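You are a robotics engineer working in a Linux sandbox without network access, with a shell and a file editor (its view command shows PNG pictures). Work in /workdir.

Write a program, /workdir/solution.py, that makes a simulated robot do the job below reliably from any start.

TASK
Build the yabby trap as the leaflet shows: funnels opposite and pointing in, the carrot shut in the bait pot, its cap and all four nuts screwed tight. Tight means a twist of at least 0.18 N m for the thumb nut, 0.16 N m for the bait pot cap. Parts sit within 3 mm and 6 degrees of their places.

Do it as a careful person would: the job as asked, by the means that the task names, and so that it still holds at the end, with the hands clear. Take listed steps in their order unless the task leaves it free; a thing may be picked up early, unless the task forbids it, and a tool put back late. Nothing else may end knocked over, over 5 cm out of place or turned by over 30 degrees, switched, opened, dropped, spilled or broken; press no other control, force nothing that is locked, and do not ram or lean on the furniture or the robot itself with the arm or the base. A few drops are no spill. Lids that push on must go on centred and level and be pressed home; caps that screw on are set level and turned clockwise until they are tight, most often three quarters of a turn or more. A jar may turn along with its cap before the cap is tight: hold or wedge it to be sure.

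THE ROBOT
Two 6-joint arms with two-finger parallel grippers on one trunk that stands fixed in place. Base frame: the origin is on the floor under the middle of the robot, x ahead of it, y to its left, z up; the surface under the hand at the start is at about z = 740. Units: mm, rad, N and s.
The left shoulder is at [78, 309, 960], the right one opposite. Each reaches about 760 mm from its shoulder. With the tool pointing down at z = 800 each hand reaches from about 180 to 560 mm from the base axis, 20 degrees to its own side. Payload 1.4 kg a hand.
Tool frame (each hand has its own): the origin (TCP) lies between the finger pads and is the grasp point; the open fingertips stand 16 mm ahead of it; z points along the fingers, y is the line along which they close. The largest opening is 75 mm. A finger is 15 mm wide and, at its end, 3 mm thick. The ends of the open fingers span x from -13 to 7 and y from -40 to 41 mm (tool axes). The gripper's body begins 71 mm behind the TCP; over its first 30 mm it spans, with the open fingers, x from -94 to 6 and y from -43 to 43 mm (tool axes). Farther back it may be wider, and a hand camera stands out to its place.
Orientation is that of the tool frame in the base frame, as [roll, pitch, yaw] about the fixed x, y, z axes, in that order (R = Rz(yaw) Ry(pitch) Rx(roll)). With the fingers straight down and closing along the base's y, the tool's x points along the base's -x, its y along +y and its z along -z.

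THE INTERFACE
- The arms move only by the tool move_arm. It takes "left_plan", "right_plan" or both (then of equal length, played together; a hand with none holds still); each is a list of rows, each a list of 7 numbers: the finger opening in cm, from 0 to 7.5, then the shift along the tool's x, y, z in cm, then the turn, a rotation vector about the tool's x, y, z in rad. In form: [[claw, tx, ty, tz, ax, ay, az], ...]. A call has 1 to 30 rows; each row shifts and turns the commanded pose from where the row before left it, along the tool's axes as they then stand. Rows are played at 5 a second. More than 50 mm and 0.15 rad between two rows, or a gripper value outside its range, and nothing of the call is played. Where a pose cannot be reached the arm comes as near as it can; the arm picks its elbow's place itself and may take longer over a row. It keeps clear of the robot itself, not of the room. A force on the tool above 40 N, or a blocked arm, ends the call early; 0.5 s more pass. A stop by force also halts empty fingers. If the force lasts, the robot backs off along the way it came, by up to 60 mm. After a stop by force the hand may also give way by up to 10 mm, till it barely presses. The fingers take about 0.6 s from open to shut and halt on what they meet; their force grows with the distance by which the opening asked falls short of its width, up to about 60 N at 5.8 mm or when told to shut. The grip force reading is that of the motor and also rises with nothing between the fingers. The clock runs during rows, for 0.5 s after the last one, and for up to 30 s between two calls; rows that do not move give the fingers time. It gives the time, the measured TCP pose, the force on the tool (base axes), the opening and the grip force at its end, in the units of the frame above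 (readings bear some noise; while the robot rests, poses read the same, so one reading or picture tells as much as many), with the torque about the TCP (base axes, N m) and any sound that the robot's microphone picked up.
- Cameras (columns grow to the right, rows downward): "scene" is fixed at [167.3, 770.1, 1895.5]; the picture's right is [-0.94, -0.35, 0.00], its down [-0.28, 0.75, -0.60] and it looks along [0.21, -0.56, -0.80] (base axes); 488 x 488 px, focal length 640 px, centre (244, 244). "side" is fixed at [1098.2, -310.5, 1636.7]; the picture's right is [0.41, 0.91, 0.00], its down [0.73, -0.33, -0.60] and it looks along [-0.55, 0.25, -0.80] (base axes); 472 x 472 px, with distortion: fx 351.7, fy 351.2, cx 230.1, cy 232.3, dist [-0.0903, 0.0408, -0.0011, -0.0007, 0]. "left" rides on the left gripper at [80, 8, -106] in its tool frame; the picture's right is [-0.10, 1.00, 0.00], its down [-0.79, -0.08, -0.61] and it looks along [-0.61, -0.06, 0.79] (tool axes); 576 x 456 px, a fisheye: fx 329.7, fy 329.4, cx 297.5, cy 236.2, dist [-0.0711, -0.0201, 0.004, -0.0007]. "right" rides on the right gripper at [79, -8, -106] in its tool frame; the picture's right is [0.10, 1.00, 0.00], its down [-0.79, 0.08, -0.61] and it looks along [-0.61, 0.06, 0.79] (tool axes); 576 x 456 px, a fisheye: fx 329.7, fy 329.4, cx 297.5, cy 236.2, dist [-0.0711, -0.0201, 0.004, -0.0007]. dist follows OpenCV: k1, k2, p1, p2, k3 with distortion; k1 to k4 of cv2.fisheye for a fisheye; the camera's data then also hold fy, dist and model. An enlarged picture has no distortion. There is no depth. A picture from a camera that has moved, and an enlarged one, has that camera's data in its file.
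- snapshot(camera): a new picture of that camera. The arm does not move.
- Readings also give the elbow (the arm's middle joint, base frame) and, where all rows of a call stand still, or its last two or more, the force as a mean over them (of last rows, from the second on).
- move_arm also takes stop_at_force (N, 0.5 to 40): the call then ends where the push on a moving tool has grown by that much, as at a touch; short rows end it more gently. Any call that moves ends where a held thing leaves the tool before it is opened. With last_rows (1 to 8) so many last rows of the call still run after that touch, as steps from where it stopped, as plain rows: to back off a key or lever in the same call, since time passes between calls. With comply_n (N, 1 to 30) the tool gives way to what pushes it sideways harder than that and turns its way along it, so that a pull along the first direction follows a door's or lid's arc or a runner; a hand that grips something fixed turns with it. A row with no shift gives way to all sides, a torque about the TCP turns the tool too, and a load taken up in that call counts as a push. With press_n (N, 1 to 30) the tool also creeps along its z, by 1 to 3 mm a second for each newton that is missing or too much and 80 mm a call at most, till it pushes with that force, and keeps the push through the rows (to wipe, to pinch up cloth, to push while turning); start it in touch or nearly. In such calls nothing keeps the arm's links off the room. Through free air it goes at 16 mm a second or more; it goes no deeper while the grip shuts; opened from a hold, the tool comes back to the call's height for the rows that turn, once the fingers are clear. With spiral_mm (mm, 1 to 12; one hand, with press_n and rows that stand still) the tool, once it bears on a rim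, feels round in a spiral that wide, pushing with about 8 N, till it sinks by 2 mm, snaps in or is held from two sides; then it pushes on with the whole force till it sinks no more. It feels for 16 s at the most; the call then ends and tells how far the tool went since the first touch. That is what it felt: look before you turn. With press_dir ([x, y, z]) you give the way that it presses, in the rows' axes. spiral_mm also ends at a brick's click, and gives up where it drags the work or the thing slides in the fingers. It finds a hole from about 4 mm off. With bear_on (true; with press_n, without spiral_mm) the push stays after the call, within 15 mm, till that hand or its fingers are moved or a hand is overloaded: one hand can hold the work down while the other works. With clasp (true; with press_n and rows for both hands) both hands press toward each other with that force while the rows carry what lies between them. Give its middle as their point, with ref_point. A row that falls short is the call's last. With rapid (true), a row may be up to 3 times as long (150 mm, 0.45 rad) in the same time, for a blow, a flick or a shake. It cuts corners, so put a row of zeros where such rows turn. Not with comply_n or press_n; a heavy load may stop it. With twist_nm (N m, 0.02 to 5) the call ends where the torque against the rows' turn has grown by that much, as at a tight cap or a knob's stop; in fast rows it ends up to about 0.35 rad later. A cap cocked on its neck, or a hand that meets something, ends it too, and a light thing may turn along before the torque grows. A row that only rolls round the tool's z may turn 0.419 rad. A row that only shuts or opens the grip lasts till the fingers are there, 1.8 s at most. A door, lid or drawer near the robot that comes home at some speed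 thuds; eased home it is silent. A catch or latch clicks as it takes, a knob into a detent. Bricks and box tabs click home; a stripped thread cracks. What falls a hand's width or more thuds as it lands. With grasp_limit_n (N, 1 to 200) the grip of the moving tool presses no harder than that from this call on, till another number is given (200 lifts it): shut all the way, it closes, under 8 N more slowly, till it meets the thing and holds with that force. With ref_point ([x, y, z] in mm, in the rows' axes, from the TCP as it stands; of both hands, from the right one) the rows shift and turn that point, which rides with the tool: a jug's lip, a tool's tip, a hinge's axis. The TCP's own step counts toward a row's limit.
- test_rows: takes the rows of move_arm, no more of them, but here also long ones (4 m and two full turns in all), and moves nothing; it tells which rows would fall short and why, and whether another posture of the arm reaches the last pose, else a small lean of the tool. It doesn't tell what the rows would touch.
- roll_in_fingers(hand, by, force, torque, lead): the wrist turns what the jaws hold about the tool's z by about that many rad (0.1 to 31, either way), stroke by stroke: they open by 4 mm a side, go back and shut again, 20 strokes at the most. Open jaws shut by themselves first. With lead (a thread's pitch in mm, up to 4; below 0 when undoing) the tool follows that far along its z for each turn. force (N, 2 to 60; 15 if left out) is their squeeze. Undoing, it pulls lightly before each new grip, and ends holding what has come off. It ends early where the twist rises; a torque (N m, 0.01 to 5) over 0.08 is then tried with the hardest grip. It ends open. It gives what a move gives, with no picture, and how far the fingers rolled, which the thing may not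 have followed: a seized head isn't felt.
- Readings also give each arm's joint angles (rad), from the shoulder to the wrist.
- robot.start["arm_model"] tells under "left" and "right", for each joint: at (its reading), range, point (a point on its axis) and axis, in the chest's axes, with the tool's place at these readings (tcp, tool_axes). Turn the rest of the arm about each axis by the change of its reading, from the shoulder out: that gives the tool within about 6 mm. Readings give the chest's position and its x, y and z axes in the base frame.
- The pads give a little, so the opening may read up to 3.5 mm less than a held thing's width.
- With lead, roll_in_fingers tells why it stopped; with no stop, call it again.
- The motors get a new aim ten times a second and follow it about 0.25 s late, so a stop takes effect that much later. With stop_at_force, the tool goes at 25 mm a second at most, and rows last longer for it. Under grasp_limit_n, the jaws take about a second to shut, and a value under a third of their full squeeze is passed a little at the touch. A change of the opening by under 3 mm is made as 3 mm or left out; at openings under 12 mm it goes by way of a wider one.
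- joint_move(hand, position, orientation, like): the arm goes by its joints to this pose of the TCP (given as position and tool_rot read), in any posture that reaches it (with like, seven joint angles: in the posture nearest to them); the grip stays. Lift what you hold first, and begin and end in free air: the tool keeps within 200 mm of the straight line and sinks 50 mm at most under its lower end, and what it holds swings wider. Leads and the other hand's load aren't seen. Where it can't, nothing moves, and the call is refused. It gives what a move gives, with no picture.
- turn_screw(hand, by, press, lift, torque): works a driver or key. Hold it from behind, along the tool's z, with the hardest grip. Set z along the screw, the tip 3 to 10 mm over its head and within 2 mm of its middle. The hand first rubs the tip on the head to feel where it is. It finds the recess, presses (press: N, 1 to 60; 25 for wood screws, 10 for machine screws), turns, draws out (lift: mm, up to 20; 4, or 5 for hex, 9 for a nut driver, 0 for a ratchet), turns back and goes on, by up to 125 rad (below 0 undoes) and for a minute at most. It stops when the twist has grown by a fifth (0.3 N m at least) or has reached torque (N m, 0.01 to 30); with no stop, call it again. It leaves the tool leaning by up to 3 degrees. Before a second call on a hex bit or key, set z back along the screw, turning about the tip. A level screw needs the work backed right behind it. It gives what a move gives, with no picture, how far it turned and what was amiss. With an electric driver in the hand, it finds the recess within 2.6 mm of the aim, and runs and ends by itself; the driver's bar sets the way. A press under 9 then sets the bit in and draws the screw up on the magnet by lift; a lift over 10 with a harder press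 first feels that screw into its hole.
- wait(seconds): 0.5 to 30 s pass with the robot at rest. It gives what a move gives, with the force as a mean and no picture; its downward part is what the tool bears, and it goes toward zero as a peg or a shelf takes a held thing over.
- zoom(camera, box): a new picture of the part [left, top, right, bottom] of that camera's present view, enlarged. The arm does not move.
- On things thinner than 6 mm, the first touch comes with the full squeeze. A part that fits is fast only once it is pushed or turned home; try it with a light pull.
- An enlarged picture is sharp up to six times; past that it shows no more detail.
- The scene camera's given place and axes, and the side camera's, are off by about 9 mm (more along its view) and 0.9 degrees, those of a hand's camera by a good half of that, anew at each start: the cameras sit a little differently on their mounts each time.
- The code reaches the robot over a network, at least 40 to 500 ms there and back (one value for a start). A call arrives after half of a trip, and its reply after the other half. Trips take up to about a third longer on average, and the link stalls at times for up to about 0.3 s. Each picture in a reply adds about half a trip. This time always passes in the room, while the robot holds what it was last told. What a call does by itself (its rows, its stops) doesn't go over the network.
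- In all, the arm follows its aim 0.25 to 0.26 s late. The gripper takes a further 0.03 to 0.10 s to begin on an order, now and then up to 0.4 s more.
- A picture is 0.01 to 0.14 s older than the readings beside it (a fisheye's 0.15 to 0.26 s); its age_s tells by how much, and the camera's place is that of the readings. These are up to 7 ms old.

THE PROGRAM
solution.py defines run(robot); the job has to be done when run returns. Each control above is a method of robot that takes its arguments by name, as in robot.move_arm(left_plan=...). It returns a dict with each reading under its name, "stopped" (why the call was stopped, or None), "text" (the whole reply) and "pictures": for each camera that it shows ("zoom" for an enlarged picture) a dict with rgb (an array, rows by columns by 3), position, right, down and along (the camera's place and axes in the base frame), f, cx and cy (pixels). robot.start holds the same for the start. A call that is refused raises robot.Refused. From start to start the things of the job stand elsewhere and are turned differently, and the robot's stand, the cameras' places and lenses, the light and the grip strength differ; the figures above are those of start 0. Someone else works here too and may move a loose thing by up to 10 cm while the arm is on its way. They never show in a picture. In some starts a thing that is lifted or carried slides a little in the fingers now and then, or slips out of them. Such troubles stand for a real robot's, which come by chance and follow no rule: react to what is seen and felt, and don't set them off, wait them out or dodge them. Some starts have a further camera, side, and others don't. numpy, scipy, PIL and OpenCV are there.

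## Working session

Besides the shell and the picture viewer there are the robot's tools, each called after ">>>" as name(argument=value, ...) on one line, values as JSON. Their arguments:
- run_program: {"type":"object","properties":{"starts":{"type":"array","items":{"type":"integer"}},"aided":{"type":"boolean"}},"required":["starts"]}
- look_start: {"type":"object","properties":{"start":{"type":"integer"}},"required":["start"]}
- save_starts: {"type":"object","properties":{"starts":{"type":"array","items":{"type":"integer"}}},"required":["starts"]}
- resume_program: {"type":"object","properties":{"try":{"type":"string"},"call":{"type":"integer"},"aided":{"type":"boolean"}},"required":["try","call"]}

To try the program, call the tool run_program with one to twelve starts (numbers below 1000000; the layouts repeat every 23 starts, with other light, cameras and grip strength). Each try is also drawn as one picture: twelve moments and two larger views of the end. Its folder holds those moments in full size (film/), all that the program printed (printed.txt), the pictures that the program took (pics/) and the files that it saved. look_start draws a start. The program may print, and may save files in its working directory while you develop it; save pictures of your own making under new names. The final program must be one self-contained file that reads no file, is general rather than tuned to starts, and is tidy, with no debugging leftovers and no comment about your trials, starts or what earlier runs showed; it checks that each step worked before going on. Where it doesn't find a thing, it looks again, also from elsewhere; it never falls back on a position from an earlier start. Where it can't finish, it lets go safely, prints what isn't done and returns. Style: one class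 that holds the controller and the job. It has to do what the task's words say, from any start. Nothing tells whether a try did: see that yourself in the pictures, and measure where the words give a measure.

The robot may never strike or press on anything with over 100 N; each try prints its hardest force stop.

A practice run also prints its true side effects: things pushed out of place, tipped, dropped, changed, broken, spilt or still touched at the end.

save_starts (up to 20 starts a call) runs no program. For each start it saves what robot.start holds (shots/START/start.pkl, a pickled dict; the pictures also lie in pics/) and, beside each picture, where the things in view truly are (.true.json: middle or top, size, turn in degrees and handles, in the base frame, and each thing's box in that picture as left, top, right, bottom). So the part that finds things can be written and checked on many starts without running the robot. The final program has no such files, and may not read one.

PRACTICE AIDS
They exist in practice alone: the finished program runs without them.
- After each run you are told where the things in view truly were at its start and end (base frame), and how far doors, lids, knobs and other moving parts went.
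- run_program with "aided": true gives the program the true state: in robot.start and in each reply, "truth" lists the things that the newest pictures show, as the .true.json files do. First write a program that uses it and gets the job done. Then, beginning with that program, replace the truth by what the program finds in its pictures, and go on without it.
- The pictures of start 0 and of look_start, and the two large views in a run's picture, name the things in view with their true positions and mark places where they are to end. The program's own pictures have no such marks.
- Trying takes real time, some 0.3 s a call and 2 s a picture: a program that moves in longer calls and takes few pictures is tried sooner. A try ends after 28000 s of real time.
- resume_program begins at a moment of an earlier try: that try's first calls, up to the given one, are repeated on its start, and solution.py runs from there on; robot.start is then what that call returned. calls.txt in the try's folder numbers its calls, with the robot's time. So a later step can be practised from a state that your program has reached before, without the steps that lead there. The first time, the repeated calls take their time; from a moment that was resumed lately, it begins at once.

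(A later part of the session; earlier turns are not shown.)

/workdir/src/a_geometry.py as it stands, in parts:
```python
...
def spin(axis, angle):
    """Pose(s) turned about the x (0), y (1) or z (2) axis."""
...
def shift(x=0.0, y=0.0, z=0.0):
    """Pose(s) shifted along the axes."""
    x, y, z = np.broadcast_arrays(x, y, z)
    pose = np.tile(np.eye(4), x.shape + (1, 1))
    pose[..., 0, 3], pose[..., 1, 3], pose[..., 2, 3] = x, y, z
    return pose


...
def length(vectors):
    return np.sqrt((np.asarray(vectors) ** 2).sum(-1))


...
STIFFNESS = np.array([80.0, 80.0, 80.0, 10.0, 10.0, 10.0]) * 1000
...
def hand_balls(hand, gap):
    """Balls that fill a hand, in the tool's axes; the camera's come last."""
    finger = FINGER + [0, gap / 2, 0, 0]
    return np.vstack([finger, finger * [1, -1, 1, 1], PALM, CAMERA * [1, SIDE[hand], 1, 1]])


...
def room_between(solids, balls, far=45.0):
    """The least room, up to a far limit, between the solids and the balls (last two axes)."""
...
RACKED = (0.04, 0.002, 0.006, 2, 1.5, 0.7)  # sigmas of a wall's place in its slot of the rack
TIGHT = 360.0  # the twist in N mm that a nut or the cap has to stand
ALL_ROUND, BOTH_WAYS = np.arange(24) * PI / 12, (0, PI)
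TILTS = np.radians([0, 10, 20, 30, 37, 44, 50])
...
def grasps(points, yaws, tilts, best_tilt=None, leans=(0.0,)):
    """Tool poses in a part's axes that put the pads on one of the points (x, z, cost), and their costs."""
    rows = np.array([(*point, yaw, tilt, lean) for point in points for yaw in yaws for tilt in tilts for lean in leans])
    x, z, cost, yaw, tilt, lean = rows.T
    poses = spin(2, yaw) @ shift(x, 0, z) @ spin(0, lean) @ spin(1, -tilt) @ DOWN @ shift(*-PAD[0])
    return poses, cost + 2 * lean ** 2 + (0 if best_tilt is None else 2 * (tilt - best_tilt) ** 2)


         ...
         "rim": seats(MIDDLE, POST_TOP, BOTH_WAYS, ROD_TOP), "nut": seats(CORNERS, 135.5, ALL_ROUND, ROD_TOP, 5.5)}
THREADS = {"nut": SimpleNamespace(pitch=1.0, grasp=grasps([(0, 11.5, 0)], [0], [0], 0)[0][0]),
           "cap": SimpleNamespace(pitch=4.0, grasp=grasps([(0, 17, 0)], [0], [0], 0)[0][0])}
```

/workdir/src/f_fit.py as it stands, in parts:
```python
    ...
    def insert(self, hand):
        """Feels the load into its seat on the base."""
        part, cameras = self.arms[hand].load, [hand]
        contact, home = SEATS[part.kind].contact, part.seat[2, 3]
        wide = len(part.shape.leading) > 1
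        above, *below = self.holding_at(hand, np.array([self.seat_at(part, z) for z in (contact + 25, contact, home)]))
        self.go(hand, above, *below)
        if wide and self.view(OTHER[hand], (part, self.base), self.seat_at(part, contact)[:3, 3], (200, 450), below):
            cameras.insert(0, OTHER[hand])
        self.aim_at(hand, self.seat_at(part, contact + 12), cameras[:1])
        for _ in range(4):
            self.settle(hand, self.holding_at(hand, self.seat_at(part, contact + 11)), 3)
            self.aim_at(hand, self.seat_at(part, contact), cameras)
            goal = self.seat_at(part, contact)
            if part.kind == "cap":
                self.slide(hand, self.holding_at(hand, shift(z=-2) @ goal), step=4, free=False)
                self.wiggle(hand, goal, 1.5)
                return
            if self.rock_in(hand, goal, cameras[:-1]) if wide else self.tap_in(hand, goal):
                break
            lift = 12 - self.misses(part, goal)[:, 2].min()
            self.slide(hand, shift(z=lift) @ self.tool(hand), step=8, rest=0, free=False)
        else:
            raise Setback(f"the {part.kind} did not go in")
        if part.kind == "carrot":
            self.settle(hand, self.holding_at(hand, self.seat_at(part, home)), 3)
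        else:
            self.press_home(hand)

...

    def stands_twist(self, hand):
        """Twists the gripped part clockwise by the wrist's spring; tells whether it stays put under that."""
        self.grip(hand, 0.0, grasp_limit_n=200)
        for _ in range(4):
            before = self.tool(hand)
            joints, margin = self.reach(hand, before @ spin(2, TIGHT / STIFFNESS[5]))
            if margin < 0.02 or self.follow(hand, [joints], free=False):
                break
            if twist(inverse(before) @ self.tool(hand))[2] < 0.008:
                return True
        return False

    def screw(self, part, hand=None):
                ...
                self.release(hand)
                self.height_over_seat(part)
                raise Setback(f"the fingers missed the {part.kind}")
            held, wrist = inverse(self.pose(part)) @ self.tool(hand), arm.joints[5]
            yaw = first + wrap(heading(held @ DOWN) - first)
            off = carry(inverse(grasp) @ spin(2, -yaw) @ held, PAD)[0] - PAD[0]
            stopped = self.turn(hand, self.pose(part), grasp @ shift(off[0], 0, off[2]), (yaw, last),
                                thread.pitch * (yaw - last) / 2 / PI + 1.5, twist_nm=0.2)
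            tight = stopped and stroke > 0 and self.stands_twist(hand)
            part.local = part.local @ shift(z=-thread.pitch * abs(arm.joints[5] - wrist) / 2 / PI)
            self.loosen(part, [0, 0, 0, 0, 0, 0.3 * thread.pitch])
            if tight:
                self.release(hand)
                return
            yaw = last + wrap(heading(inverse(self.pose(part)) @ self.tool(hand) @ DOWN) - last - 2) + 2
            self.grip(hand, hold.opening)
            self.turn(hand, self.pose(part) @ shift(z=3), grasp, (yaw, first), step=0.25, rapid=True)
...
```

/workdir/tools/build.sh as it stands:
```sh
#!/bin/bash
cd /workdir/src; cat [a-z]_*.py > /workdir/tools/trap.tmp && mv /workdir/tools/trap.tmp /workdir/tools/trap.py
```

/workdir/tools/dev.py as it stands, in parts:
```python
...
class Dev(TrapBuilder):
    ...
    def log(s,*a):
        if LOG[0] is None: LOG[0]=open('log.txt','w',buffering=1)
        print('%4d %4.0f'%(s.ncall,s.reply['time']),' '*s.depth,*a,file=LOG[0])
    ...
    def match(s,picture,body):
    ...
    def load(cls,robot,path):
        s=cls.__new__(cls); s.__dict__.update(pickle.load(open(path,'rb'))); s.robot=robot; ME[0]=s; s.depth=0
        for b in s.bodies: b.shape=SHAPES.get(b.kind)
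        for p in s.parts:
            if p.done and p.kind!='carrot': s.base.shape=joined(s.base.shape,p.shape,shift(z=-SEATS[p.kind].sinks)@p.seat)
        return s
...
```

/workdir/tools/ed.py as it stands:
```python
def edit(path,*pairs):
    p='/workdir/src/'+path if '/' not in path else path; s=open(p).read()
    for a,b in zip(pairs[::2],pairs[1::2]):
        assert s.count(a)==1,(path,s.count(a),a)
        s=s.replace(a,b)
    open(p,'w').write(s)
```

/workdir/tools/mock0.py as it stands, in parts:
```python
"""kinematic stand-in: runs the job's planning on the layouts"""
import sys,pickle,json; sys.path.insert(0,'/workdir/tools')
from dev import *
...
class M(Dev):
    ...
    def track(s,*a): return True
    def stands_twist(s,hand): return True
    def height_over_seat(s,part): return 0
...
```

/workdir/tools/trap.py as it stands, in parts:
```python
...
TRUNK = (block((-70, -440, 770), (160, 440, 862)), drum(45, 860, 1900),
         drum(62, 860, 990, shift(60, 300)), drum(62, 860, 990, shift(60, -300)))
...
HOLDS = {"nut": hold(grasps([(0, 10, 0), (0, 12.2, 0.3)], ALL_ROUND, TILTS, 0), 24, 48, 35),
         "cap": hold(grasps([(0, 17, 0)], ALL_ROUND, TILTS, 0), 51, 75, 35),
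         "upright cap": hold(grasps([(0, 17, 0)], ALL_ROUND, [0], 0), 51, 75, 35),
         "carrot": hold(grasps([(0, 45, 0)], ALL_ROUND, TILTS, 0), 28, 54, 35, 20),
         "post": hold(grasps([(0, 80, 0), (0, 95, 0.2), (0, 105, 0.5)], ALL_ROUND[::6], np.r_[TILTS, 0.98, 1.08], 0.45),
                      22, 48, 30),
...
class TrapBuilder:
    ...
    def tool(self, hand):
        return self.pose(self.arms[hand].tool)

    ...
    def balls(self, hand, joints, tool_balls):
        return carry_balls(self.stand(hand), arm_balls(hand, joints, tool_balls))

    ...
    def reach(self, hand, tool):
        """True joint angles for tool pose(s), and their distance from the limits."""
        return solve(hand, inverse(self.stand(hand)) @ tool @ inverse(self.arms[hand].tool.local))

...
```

```bash
cd /workdir; grep -i "thud\|crack\|click" runs/034_start304/log.txt | cut -c1-250; grep "out of reach" runs/035*/log.txt | cut -c1-260 | head -12; grep -c "grip 0 l" runs/038_start314/log.txt; grep "pushed miss" runs/038_start314/log.txt | grep "gap 2[2-5]" | tail -32 | head -14 | cut -c1-170; grep -n "left root" runs/038_start314/log.txt | cut -c150-240
```

```text
  75  114       TEXT heard: thud stopped in row 7 (right hand): the held thing left the tool; the commanded pose is now the measured one
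runs/035_start310/log.txt: 122  184    TEXT left hand out of reach, approached as far as the arm can: row 3 (row 3: the arm would meet the robot's body; short by 3.0 mm and 0.0 rad)
runs/035_start310/log.txt: 123  184    TEXT left hand out of reach, approached as far as the arm can: row 1 (row 1: the arm would meet the robot's body; short by 9.0 mm and 0.052 rad)
runs/035_start310/log.txt: 124  186    TEXT left hand out of reach, approached as far as the arm can: row 3 (row 3: the arm would meet the robot's body; short by 3.0 mm and 0.0 rad)
runs/035_start310/log.txt: 343  553     TEXT left hand out of reach, approached as far as the arm can: row 12 (row 12: the arm would meet the robot's body; short by 7.0 mm and 0.017 rad)
runs/035_start310/log.txt: 346  556    TEXT left hand out of reach, approached as far as the arm can: row 1 (row 1: the arm would meet the robot's body; short by 22.0 mm and 0.017 rad)
runs/035_start312/log.txt:  68   95     TEXT right hand out of reach, approached as far as the arm can: row 3 (row 3: the arm would meet the robot's body; short by 5.0 mm and 0.0 rad)
runs/035_start313/log.txt: 114  187    TEXT left hand out of reach, approached as far as the arm can: row 2 (row 2: the arm would meet the robot's body; short by 4.0 mm and 0.0 rad)
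runs/035_start313/log.txt: 115  189    TEXT left hand out of reach, approached as far as the arm can: row 3 (row 3: the arm would meet the robot's body; short by 3.0 mm and 0.0 rad)
runs/035_start313/log.txt: 116  190    TEXT left hand out of reach, approached as far as the arm can: row 4 (row 4: the arm would meet the robot's body; short by 3.0 mm and 0.0 rad)
14
 908 1844      pushed miss [-0.8  1.6 -0. ] r tcp [198.6 109.  900.4] lag [-6  5 16  7  6 -5] F [0.1, 2.3, 2.2] T [-0.03, -0.04, -0.05] gap 24.4 60.0
 909 1846    pushed miss [-0.7 -0.6 -1.9] r tcp [198.  108.3 913.2] lag [  0 -19  -4   2   2  -1] F [-1.0, -1.6, -3.0] T [0.02, -0.02, 0.0] gap 24.4 60.2
 914 1851     pushed miss [-0.4  1.  -0.8] r tcp [197.  106.  899.4] lag [3 7 3 1 5 1] F [0.7, 1.9, 1.8] T [-0.06, 0.08, 0.0] gap 24.4 59.9
 915 1852      pushed miss [ 0.6  1.1 -3.4] r tcp [198.1 106.2 896.1] lag [-4  8  8 18  3 -3] F [-1.3, 0.6, 1.1] T [0.01, -0.03, -0.01] gap 24.4 60.4
 917 1855     pushed miss [ 0.6  1.3 -1.7] r tcp [198.1 106.3 895. ] lag [  7 -11  -1  13  12   7] F [0.4, -0.9, -4.8] T [0.1, 0.08, 0.05] gap 24.8 15.5
 918 1856     pushed miss [ 0.6  1.5 -1. ] r tcp [198.1 106.5 894.1] lag [ 2  8 29  4 11  3] F [1.4, 2.4, 5.9] T [-0.01, 0.12, 0.06] gap 24.8 14.7
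 919 1857    pushed miss [0.1 0.3 0.4] r tcp [198.2 106.8 894.4] lag [ 2 -4  0 -6  2  1] F [-1.9, -6.4, -1.1] T [0.06, 0.05, 0.0] gap 24.8 14.9
 929 1886    pushed miss [-2.  -0.6  1.6] l tcp [197.  108.5 892.1] lag [-2 -5 10 -2  5 -5] F [-0.9, -3.5, 0.5] T [0.07, -0.05, 0.05] gap 23.3 20.4
 936 1908    pushed miss [-2.1 -0.7  1.3] l tcp [196.6 108.1 891.8] lag [ -4  -5   8   1  -1 -10] F [1.9, -4.2, -0.1] T [0.1, 0.08, 0.04] gap 23.3 21.2
 943 1930    pushed miss [-1.2  0.2  1.2] l tcp [196.  108.6 892.1] lag [ -5  -7  10  -1  -5 -12] F [-1.6, -1.5, -1.0] T [-0.03, -0.05, 0.07] gap 23.1 21.4
 951 1954    pushed miss [-1.4  0.   1.5] l tcp [197.4 108.8 894.1] lag [ -9  -5   8   2  -8 -17] F [-0.5, -2.7, 0.6] T [-0.14, -0.17, 0.08] gap 23.3 23.1
 959 1975    pushed miss [-3.  -0.1  1.1] l tcp [196.9 108.7 890.3] lag [-13  -3   8  -1  -5 -21] F [1.0, -2.7, -0.5] T [0.01, -0.1, 0.02] gap 23.3 20.7
 967 1998    pushed miss [-2.1 -0.6  1.2] l tcp [196.1 108.  889.4] lag [-10  -2   7   3 -10 -12] F [0.7, -4.4, -0.4] T [0.1, -0.02, 0.04] gap 23.3 20.2
 975 2020    pushed miss [-3.1 -0.6  1.5] l tcp [195.7 108.2 889.9] lag [-15  -2   8  -3  -9 -21] F [1.3, -2.3, -0.7] T [-0.15, -0.05, 0.04] gap 23.3 22.8
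2.4 -0.6 -0.2 -0.5 -0.6 -0.5] sag [-1.3  0.1  4.  -7.1 -3.3 -4.1] tool [ 1.5 -0.  -0.6 -0.2
```

```bash
cd /workdir; cat > /tmp/e1.py <<'E'
import sys; sys.path.insert(0,'/workdir/tools')
from ed import edit
edit('f_fit.py','def stands_twist(self, hand):','def stands_twist(self, hand, torque):',
'''tells whether it stays put under that."""''','''tells whether it stands a torque in N mm."""''',
'''        for _ in range(4):
            before = self.tool(hand)
            joints, margin = self.reach(hand, before @ spin(2, TIGHT / STIFFNESS[5]))''','''        for _ in range(7):
            before = self.tool(hand)
            joints, margin = self.reach(hand, before @ spin(2, torque / STIFFNESS[5] + 0.02))''',
'[2] < 0.008:','[2] < 0.02:','self.stands_twist(hand)','self.stands_twist(hand, thread.tight)')
edit('a_geometry.py','TIGHT = 360.0  # the twist in N mm that a nut or the cap has to stand\n','',
'pitch=1.0, ','pitch=1.0, tight=360.0, ','pitch=4.0, ','pitch=4.0, tight=280.0, ')
edit('/workdir/tools/mock0.py','def stands_twist(s,hand)','def stands_twist(s,hand,t)')
E
python3 /tmp/e1.py; tools/build.sh; grep -B7 -A4 "^ 343  553     TEXT" runs/035_start310/log.txt | grep -v " fit " | cut -c1-200; grep -B4 -A4 "^ 346  556    TEXT" runs/035_start310/log.txt | cut -c1-200;  grep -B3 -A8 "^ 122  184    TEXT" runs/035_start310/log.txt | cut -c1-200; grep "> take base" runs/035*/log.txt | cut -c1-200
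```

```text
 339  546     pushed miss [-0.4  0.9 -2.4] l tcp [201.6 -83.  888.7] lag [ 8  2 14 -3 -2  3] F [-0.3, -0.9, -0.3] T [0.02, 0.03, -0.04] gap 21.8 17.1
 340  547     pushed miss [ 0.4  1.2 -1. ] l tcp [202.4 -82.6 862.7] lag [ 6  5 15 -4 -3  3] F [-0.5, 1.2, 1.9] T [0.01, 0.01, 0.04] gap 21.8 17.2
 341  549     pushed miss [0.1 1.1 6. ] l tcp [202.  -82.8 855.8] lag [  9  18  28 -31  -6   3] F [0.4, 0.1, 7.8] T [0.09, 0.03, 0.02] gap 21.8 16.5
 341  549    > wiggle left P(202 -87 750 y-179 t0) 0 0.00 2.00
 342  550     pushed miss [0.1 1.4 5.4] l tcp [201.9 -82.5 855.2] lag [ 4 37 35  2  3  3] F [0.1, 1.3, 11.2] T [0.04, 0.11, 0.08] gap 21.8 16.9
 342  550    < wiggle [0.2 1.2 5.4] 
 342  550    > wiggle left P(202 -87 750 y-179 t0) 1.50 0.03 2.00
 343  553     TEXT left hand out of reach, approached as far as the arm can: row 12 (row 12: the arm would meet the robot's body; short by 7.0 mm and 0.017 rad)
 343  553     pushed miss [-1.4  1.6 -0.5] l tcp [200.6 -82.2 849.2] lag [  2  26  11  35  19 -11] F [3.2, -6.2, 2.6] T [0.14, -0.01, -0.1] gap 21.8 16.5
 343  553    < wiggle [-2.7  1.2 -0.5] 
 343  553   > release left
 344  554    pushed miss [-1.3 -0.6  0.7] l tcp [199.2 -82.8 849.9] lag [  3  -1 -12   6 -14  -9] F [4.5, -6.6, -2.3] T [0.14, -0.06, -0.11] gap 21.8 16.7
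 343  553    < wiggle [-2.7  1.2 -0.5] 
 343  553   > release left
 344  554    pushed miss [-1.3 -0.6  0.7] l tcp [199.2 -82.8 849.9] lag [  3  -1 -12   6 -14  -9] F [4.5, -6.6, -2.3] T [0.14, -0.06, -0.11] gap 21.8 16.7
 345  555    grip 48 l tcp [199.8 -82.7 849.3] lag [  4  -3 -12   7 -15  -6] F [0.4, -0.4, 0.3] T [0.0, 0.0, -0.03] gap 47.6 0.0
 346  556    TEXT left hand out of reach, approached as far as the arm can: row 1 (row 1: the arm would meet the robot's body; short by 22.0 mm and 0.017 rad)
 346  556   > height_over_seat post@202,-86
 347  556    fit 415 left base match 0.90 n 106 surprise 0.6 stout -0.2 move [ 0.   0.   0.1 -0.3  0.4 -0. ]
 347  556    fit 416 left post match 0.82 n 136 surprise 1.2 stout -0.1 move [ 0.1 -0.   2.   0.1  0.1  0.5]
 347  556   < height_over_seat 0.47 
 119  180    pushed miss [ 1.2 -1.2 -0.4] l tcp [369.6  52.2 781.9] lag [ 30   1  21  97 -74  12] F [8.4, 0.6, -0.1] T [-0.07, 0.02, 0.1] gap 42.6 54.1
 120  180    fit 187 left base match 0.86 n 457 surprise 3.9 stout -0.9 move [ 0.2  0.3  2.8  0.3 -0.1  0.4]
 121  182    pushed miss [ 1.9 -0.7  0. ] l tcp [336.3  45.7 782. ] lag [ 34   0  26  79 -82  10] F [8.6, -0.8, 0.4] T [0.08, -0.05, 0.06] gap 42.3 53.1
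 122  184    TEXT left hand out of reach, approached as far as the arm can: row 3 (row 3: the arm would meet the robot's body; short by 3.0 mm and 0.0 rad)
 122  184    pushed miss [12.9  0.1  0.1] l tcp [313.7  39.  782.2] lag [ 66 -18  50  61 -70  44] F [7.5, 0.7, 0.8] T [-0.02, -0.12, 0.0] gap 42.3 52.1
 123  184    TEXT left hand out of reach, approached as far as the arm can: row 1 (row 1: the arm would meet the robot's body; short by 9.0 mm and 0.052 rad)
 123  184    pushed miss [12.6  0.4 -0.2] l tcp [313.5  39.3 782. ] lag [ 69 -14  62 102 -75  47] F [6.2, 1.5, 0.1] T [-0.08, -0.15, 0.06] gap 42.3 52.7
 124  186    TEXT left hand out of reach, approached as far as the arm can: row 3 (row 3: the arm would meet the robot's body; short by 3.0 mm and 0.0 rad)
 124  186    pushed miss [10.3  1.  -0.2] l tcp [311.2  39.8 781.9] lag [ 78 -15  86  80 -79  61] F [4.2, 0.1, 2.8] T [0.39, -0.3, 0.06] gap 42.0 51.7
 124  186    > release left
 125  187     pushed miss [7.2 0.5 0.7] l tcp [318.5  40.3 782.8] lag [ 28 -17  47 -63  27  34] F [-11.4, 3.1, 7.5] T [0.55, -0.33, 0.03] gap 41.8 50.3
 126  188     grip 75 l tcp [333.5  35.3 787.1] lag [ 49 -25  65 -27  29  36] F [-2.6, 3.1, 1.1] T [0.06, 0.1, -0.07] gap 74.8 0.0
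runs/035_start307/log.txt:  91  138    > take base@577,104 choice(left tilt 20 at [-1.9  1.1 44.8] goal P(315 0 740 y-0 t0) cost 0.75)
runs/035_start308/log.txt: 115  173    > take base@495,215 choice(left tilt 20 at [-1.9  1.1 44.8] goal P(315 6 740 y0 t0) cost 0.75)
runs/035_start309/log.txt:  83  143    > take base@573,-40 choice(right tilt 30 at [-0.9 -3.5 44.3] goal P(315 0 740 y0 t0) cost 0.72)
runs/035_start310/log.txt: 104  155    > take base@641,111 choice(left tilt 30 at [-3.1  1.8 44.3] goal P(305 36 740 y0 t0) cost 1.04)
runs/035_start310/log.txt: 132  196    > take base@320,37 choice(right tilt 30 at [-0.9 -3.5 44.3] goal P(310 24 740 y-0 t0) cost 0.68)
runs/035_start311/log.txt: 131  208    > take base@585,39 choice(left tilt 30 at [-1.8  3.1 44.3] goal P(315 6 740 y-0 t0) cost 0.78)
runs/035_start312/log.txt:  48   65    > take base@623,-39 choice(right tilt 37 at [-4.  -2.3 43.8] goal P(315 0 740 y-0 t0) cost 0.89)
runs/035_start313/log.txt:  90  151    > take base@599,39 choice(left tilt 30 at [-3.1  1.8 44.3] goal P(310 24 740 y-0 t0) cost 0.82)
runs/035_start313/log.txt: 124  204    > take base@340,32 choice(right tilt 30 at [-0.9 -3.5 44.3] goal P(310 24 740 y-0 t0) cost 0.67)
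runs/035_start314/log.txt:  96  161    > take base@573,14 choice(left tilt 30 at [-3.1  1.8 44.3] goal P(315 0 740 y-0 t0) cost 0.79)
```

```bash
cd /workdir; cat > /tmp/t14.py <<'E'
import sys,re,glob; sys.path.insert(0,'/workdir/tools')
from dev import *
rows=[]
for run in sorted(glob.glob('runs/03[45]*')):
    f=sorted(glob.glob(run+'/s*[0-9].pkl'),key=os.path.getmtime)
    if not f: continue
    s=Dev.load(None,f[-1]); L=open(run+'/log.txt').read()
    for blk in re.split(r'> take ',L)[1:]:
        m=re.match(r'([a-z ]+)@\S+ choice\((\w+) tilt (\d+) at \[(.*?)\] goal P\((\S+) (\S+) (\S+) y(\S+) ',blk)
        if not m: continue
        kind,hand,tilt,at,x,y,z,yaw=m.groups(); at=np.array(at.split(),float)
        H=HOLDS[kind]; k=np.argmin(length(H.grasps[:,:3,3]-at)+abs(np.degrees(np.arccos(-H.grasps[:,2,2].clip(-1,1)))-float(tilt))); g=H.grasps[k]
        if length(g[:3,3]-at)>.3: continue
        q=s.reach(hand,shift(float(x),float(y),float(z))@spin(2,np.radians(float(yaw)))@g)[0]
        b=s.balls(hand,q,hand_balls(hand,H.opening)); r=[room_between([t],b,99.) for t in TRUNK]
        r=np.array(r); r[2 if hand=='left' else 3]=99
        which=[int(np.argmin([room_between([t],b[i:i+1],99.) for i in range(len(b))])) for t in TRUNK[:2]]
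        rows.append((r.min(),run[-3:],kind,hand,tilt,x,y,r,which,len(b),'BODY' if 'meet the robot' in blk else ''))
for r in sorted(rows,key=lambda r:r[0]):
    if r[0]<22 or r[-1]: print(*r[1:])
E
python3 /tmp/t14.py | head -50
```

```text
299 post left 20 192 -143 [ 2.3 49.1 99.  57.8] [67, 6] 126 
306 post left 30 193 -93 [ 5.4 20.9 99.  77.9] [85, 6] 126 BODY
301 post left 20 188 -102 [ 5.4 36.2 99.  92.8] [81, 6] 126 
302 post left 30 193 -108 [ 5.7 21.6 99.  67.6] [85, 6] 126 BODY
310 post left 30 202 -87 [ 7.8 71.5 99.  99. ] [77, 8] 126 BODY
314 post left 20 209 -115 [ 8.8 55.9 99.  90.1] [85, 6] 126 
308 nut right 0 260 -220 [ 9.2 99.  99.  99. ] [115, 0] 126 
305 post left 30 203 -114 [ 9.3 61.8 99.  97.6] [77, 7] 126 
299 post left 20 189 81 [ 9.4 44.  99.  99. ] [41, 115] 126 
307 post left 30 204 -114 [ 9.6 61.5 99.  98.1] [77, 7] 126 
311 post left 30 204 -108 [10.3 61.  99.  99. ] [77, 7] 126 
300 post left 20 190 -83 [10.9 36.1 99.  99. ] [41, 116] 126 
300 mesh wall left 20 191 29 [11.5 89.9 99.  99. ] [72, 10] 126 
313 post left 30 201 -87 [11.6 29.4 99.  88.8] [85, 6] 126 
299 mesh wall left 20 191 -31 [11.6 67.3 99.  99. ] [72, 8] 126 
300 post left 20 191 141 [11.9 89.4 99.  99. ] [45, 115] 126 
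308 post left 30 207 -111 [12.2 63.5 99.  99. ] [81, 7] 126 
306 mesh wall left 20 192 19 [12.4 86.2 99.  99. ] [72, 9] 126 
310 base left 30 305 36 [12.6 99.  99.  99. ] [115, 0] 126 BODY
302 mesh wall left 20 194 4 [14.  79.9 99.  99. ] [72, 9] 126 
306 post left 20 194 131 [14.1 83.8 99.  99. ] [85, 115] 126 
302 post left 20 195 116 [15.3 74.4 99.  99. ] [85, 115] 126 
301 post left 30 210 121 [15.6 89.9 99.  99. ] [113, 115] 126 
308 post left 20 197 113 [16.  70.2 99.  99. ] [45, 115] 126 
312 post left 30 205 112 [16.1 69.7 99.  99. ] [45, 115] 126 
312 post left 30 211 -104 [16.6 66.3 99.  99. ] [81, 7] 126 
313 base left 30 310 24 [17.1 99.  99.  99. ] [115, 0] 126 BODY
305 base left 30 310 0 [17.5 99.  99.  99. ] [115, 0] 126 BODY
310 post left 20 198 137 [17.6 89.6 99.  99. ] [45, 115] 126 
305 post left 20 198 110 [17.8 70.6 99.  99. ] [45, 115] 126 
312 base right 37 315 0 [18.1 99.  99.  99. ] [115, 0] 126 BODY
301 mesh wall left 20 198 10 [18.2 85.8 99.  99. ] [71, 9] 126 
314 post left 20 200 109 [18.5 69.5 99.  99. ] [45, 115] 126 
310 mesh wall left 20 200 25 [19.8 94.7 99.  99. ] [72, 9] 126 
314 nut right 10 200 108 [20.2 58.1 99.  99. ] [14, 6] 126 
308 nut left 0 280 400 [20.5 99.  99.  99. ] [116, 0] 126 
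307 post left 20 202 111 [20.7 74.  99.  99. ] [45, 115] 126 
305 mesh wall left 20 201 -2 [21.3 85.2 99.  99. ] [72, 9] 126 
308 mesh wall left 20 202 -0 [21.3 85.4 99.  99. ] [77, 9] 126 
313 mesh wall left 20 201 25 [21.5 95.8 99.  99. ] [72, 9] 126 
313 nut right 0 201 -86 [21.8 99.  99.  99. ] [14, 0] 126 
302 funnel wall left 37 304 -109 [22.  71.3 99.  99. ] [113, 5] 126 
```

```bash
cd /workdir; ls; wc -l src/*; cat tools/build.sh; cat tools/full.py; ls runs | tail -20
```

```text
pics
runs
shots
solution.py
src
start0
tools
v
   524 src/a_geometry.py
   339 src/b_vision.py
   449 src/c_core.py
   177 src/d_find.py
   267 src/e_handle.py
   238 src/f_fit.py
   144 src/g_job.py
  2138 total
#!/bin/bash
cd /workdir/src; cat [a-z]_*.py > /workdir/tools/trap.tmp && mv /workdir/tools/trap.tmp /workdir/tools/trap.py
import sys; sys.path.insert(0,'/workdir/tools')
from dev import *
def run(robot):
    s=Dev(robot); s.build(); print(s.ncall, 'calls', round(s.reply['time']), 's; cpu', round(time.process_time()))
033_start1
034_start299
034_start300
034_start301
034_start302
034_start303
034_start304
034_start305
034_start306
035_start307
035_start308
035_start309
035_start310
035_start311
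035_start312
035_start313
035_start314
036_start311
037_start311
038_start314
```

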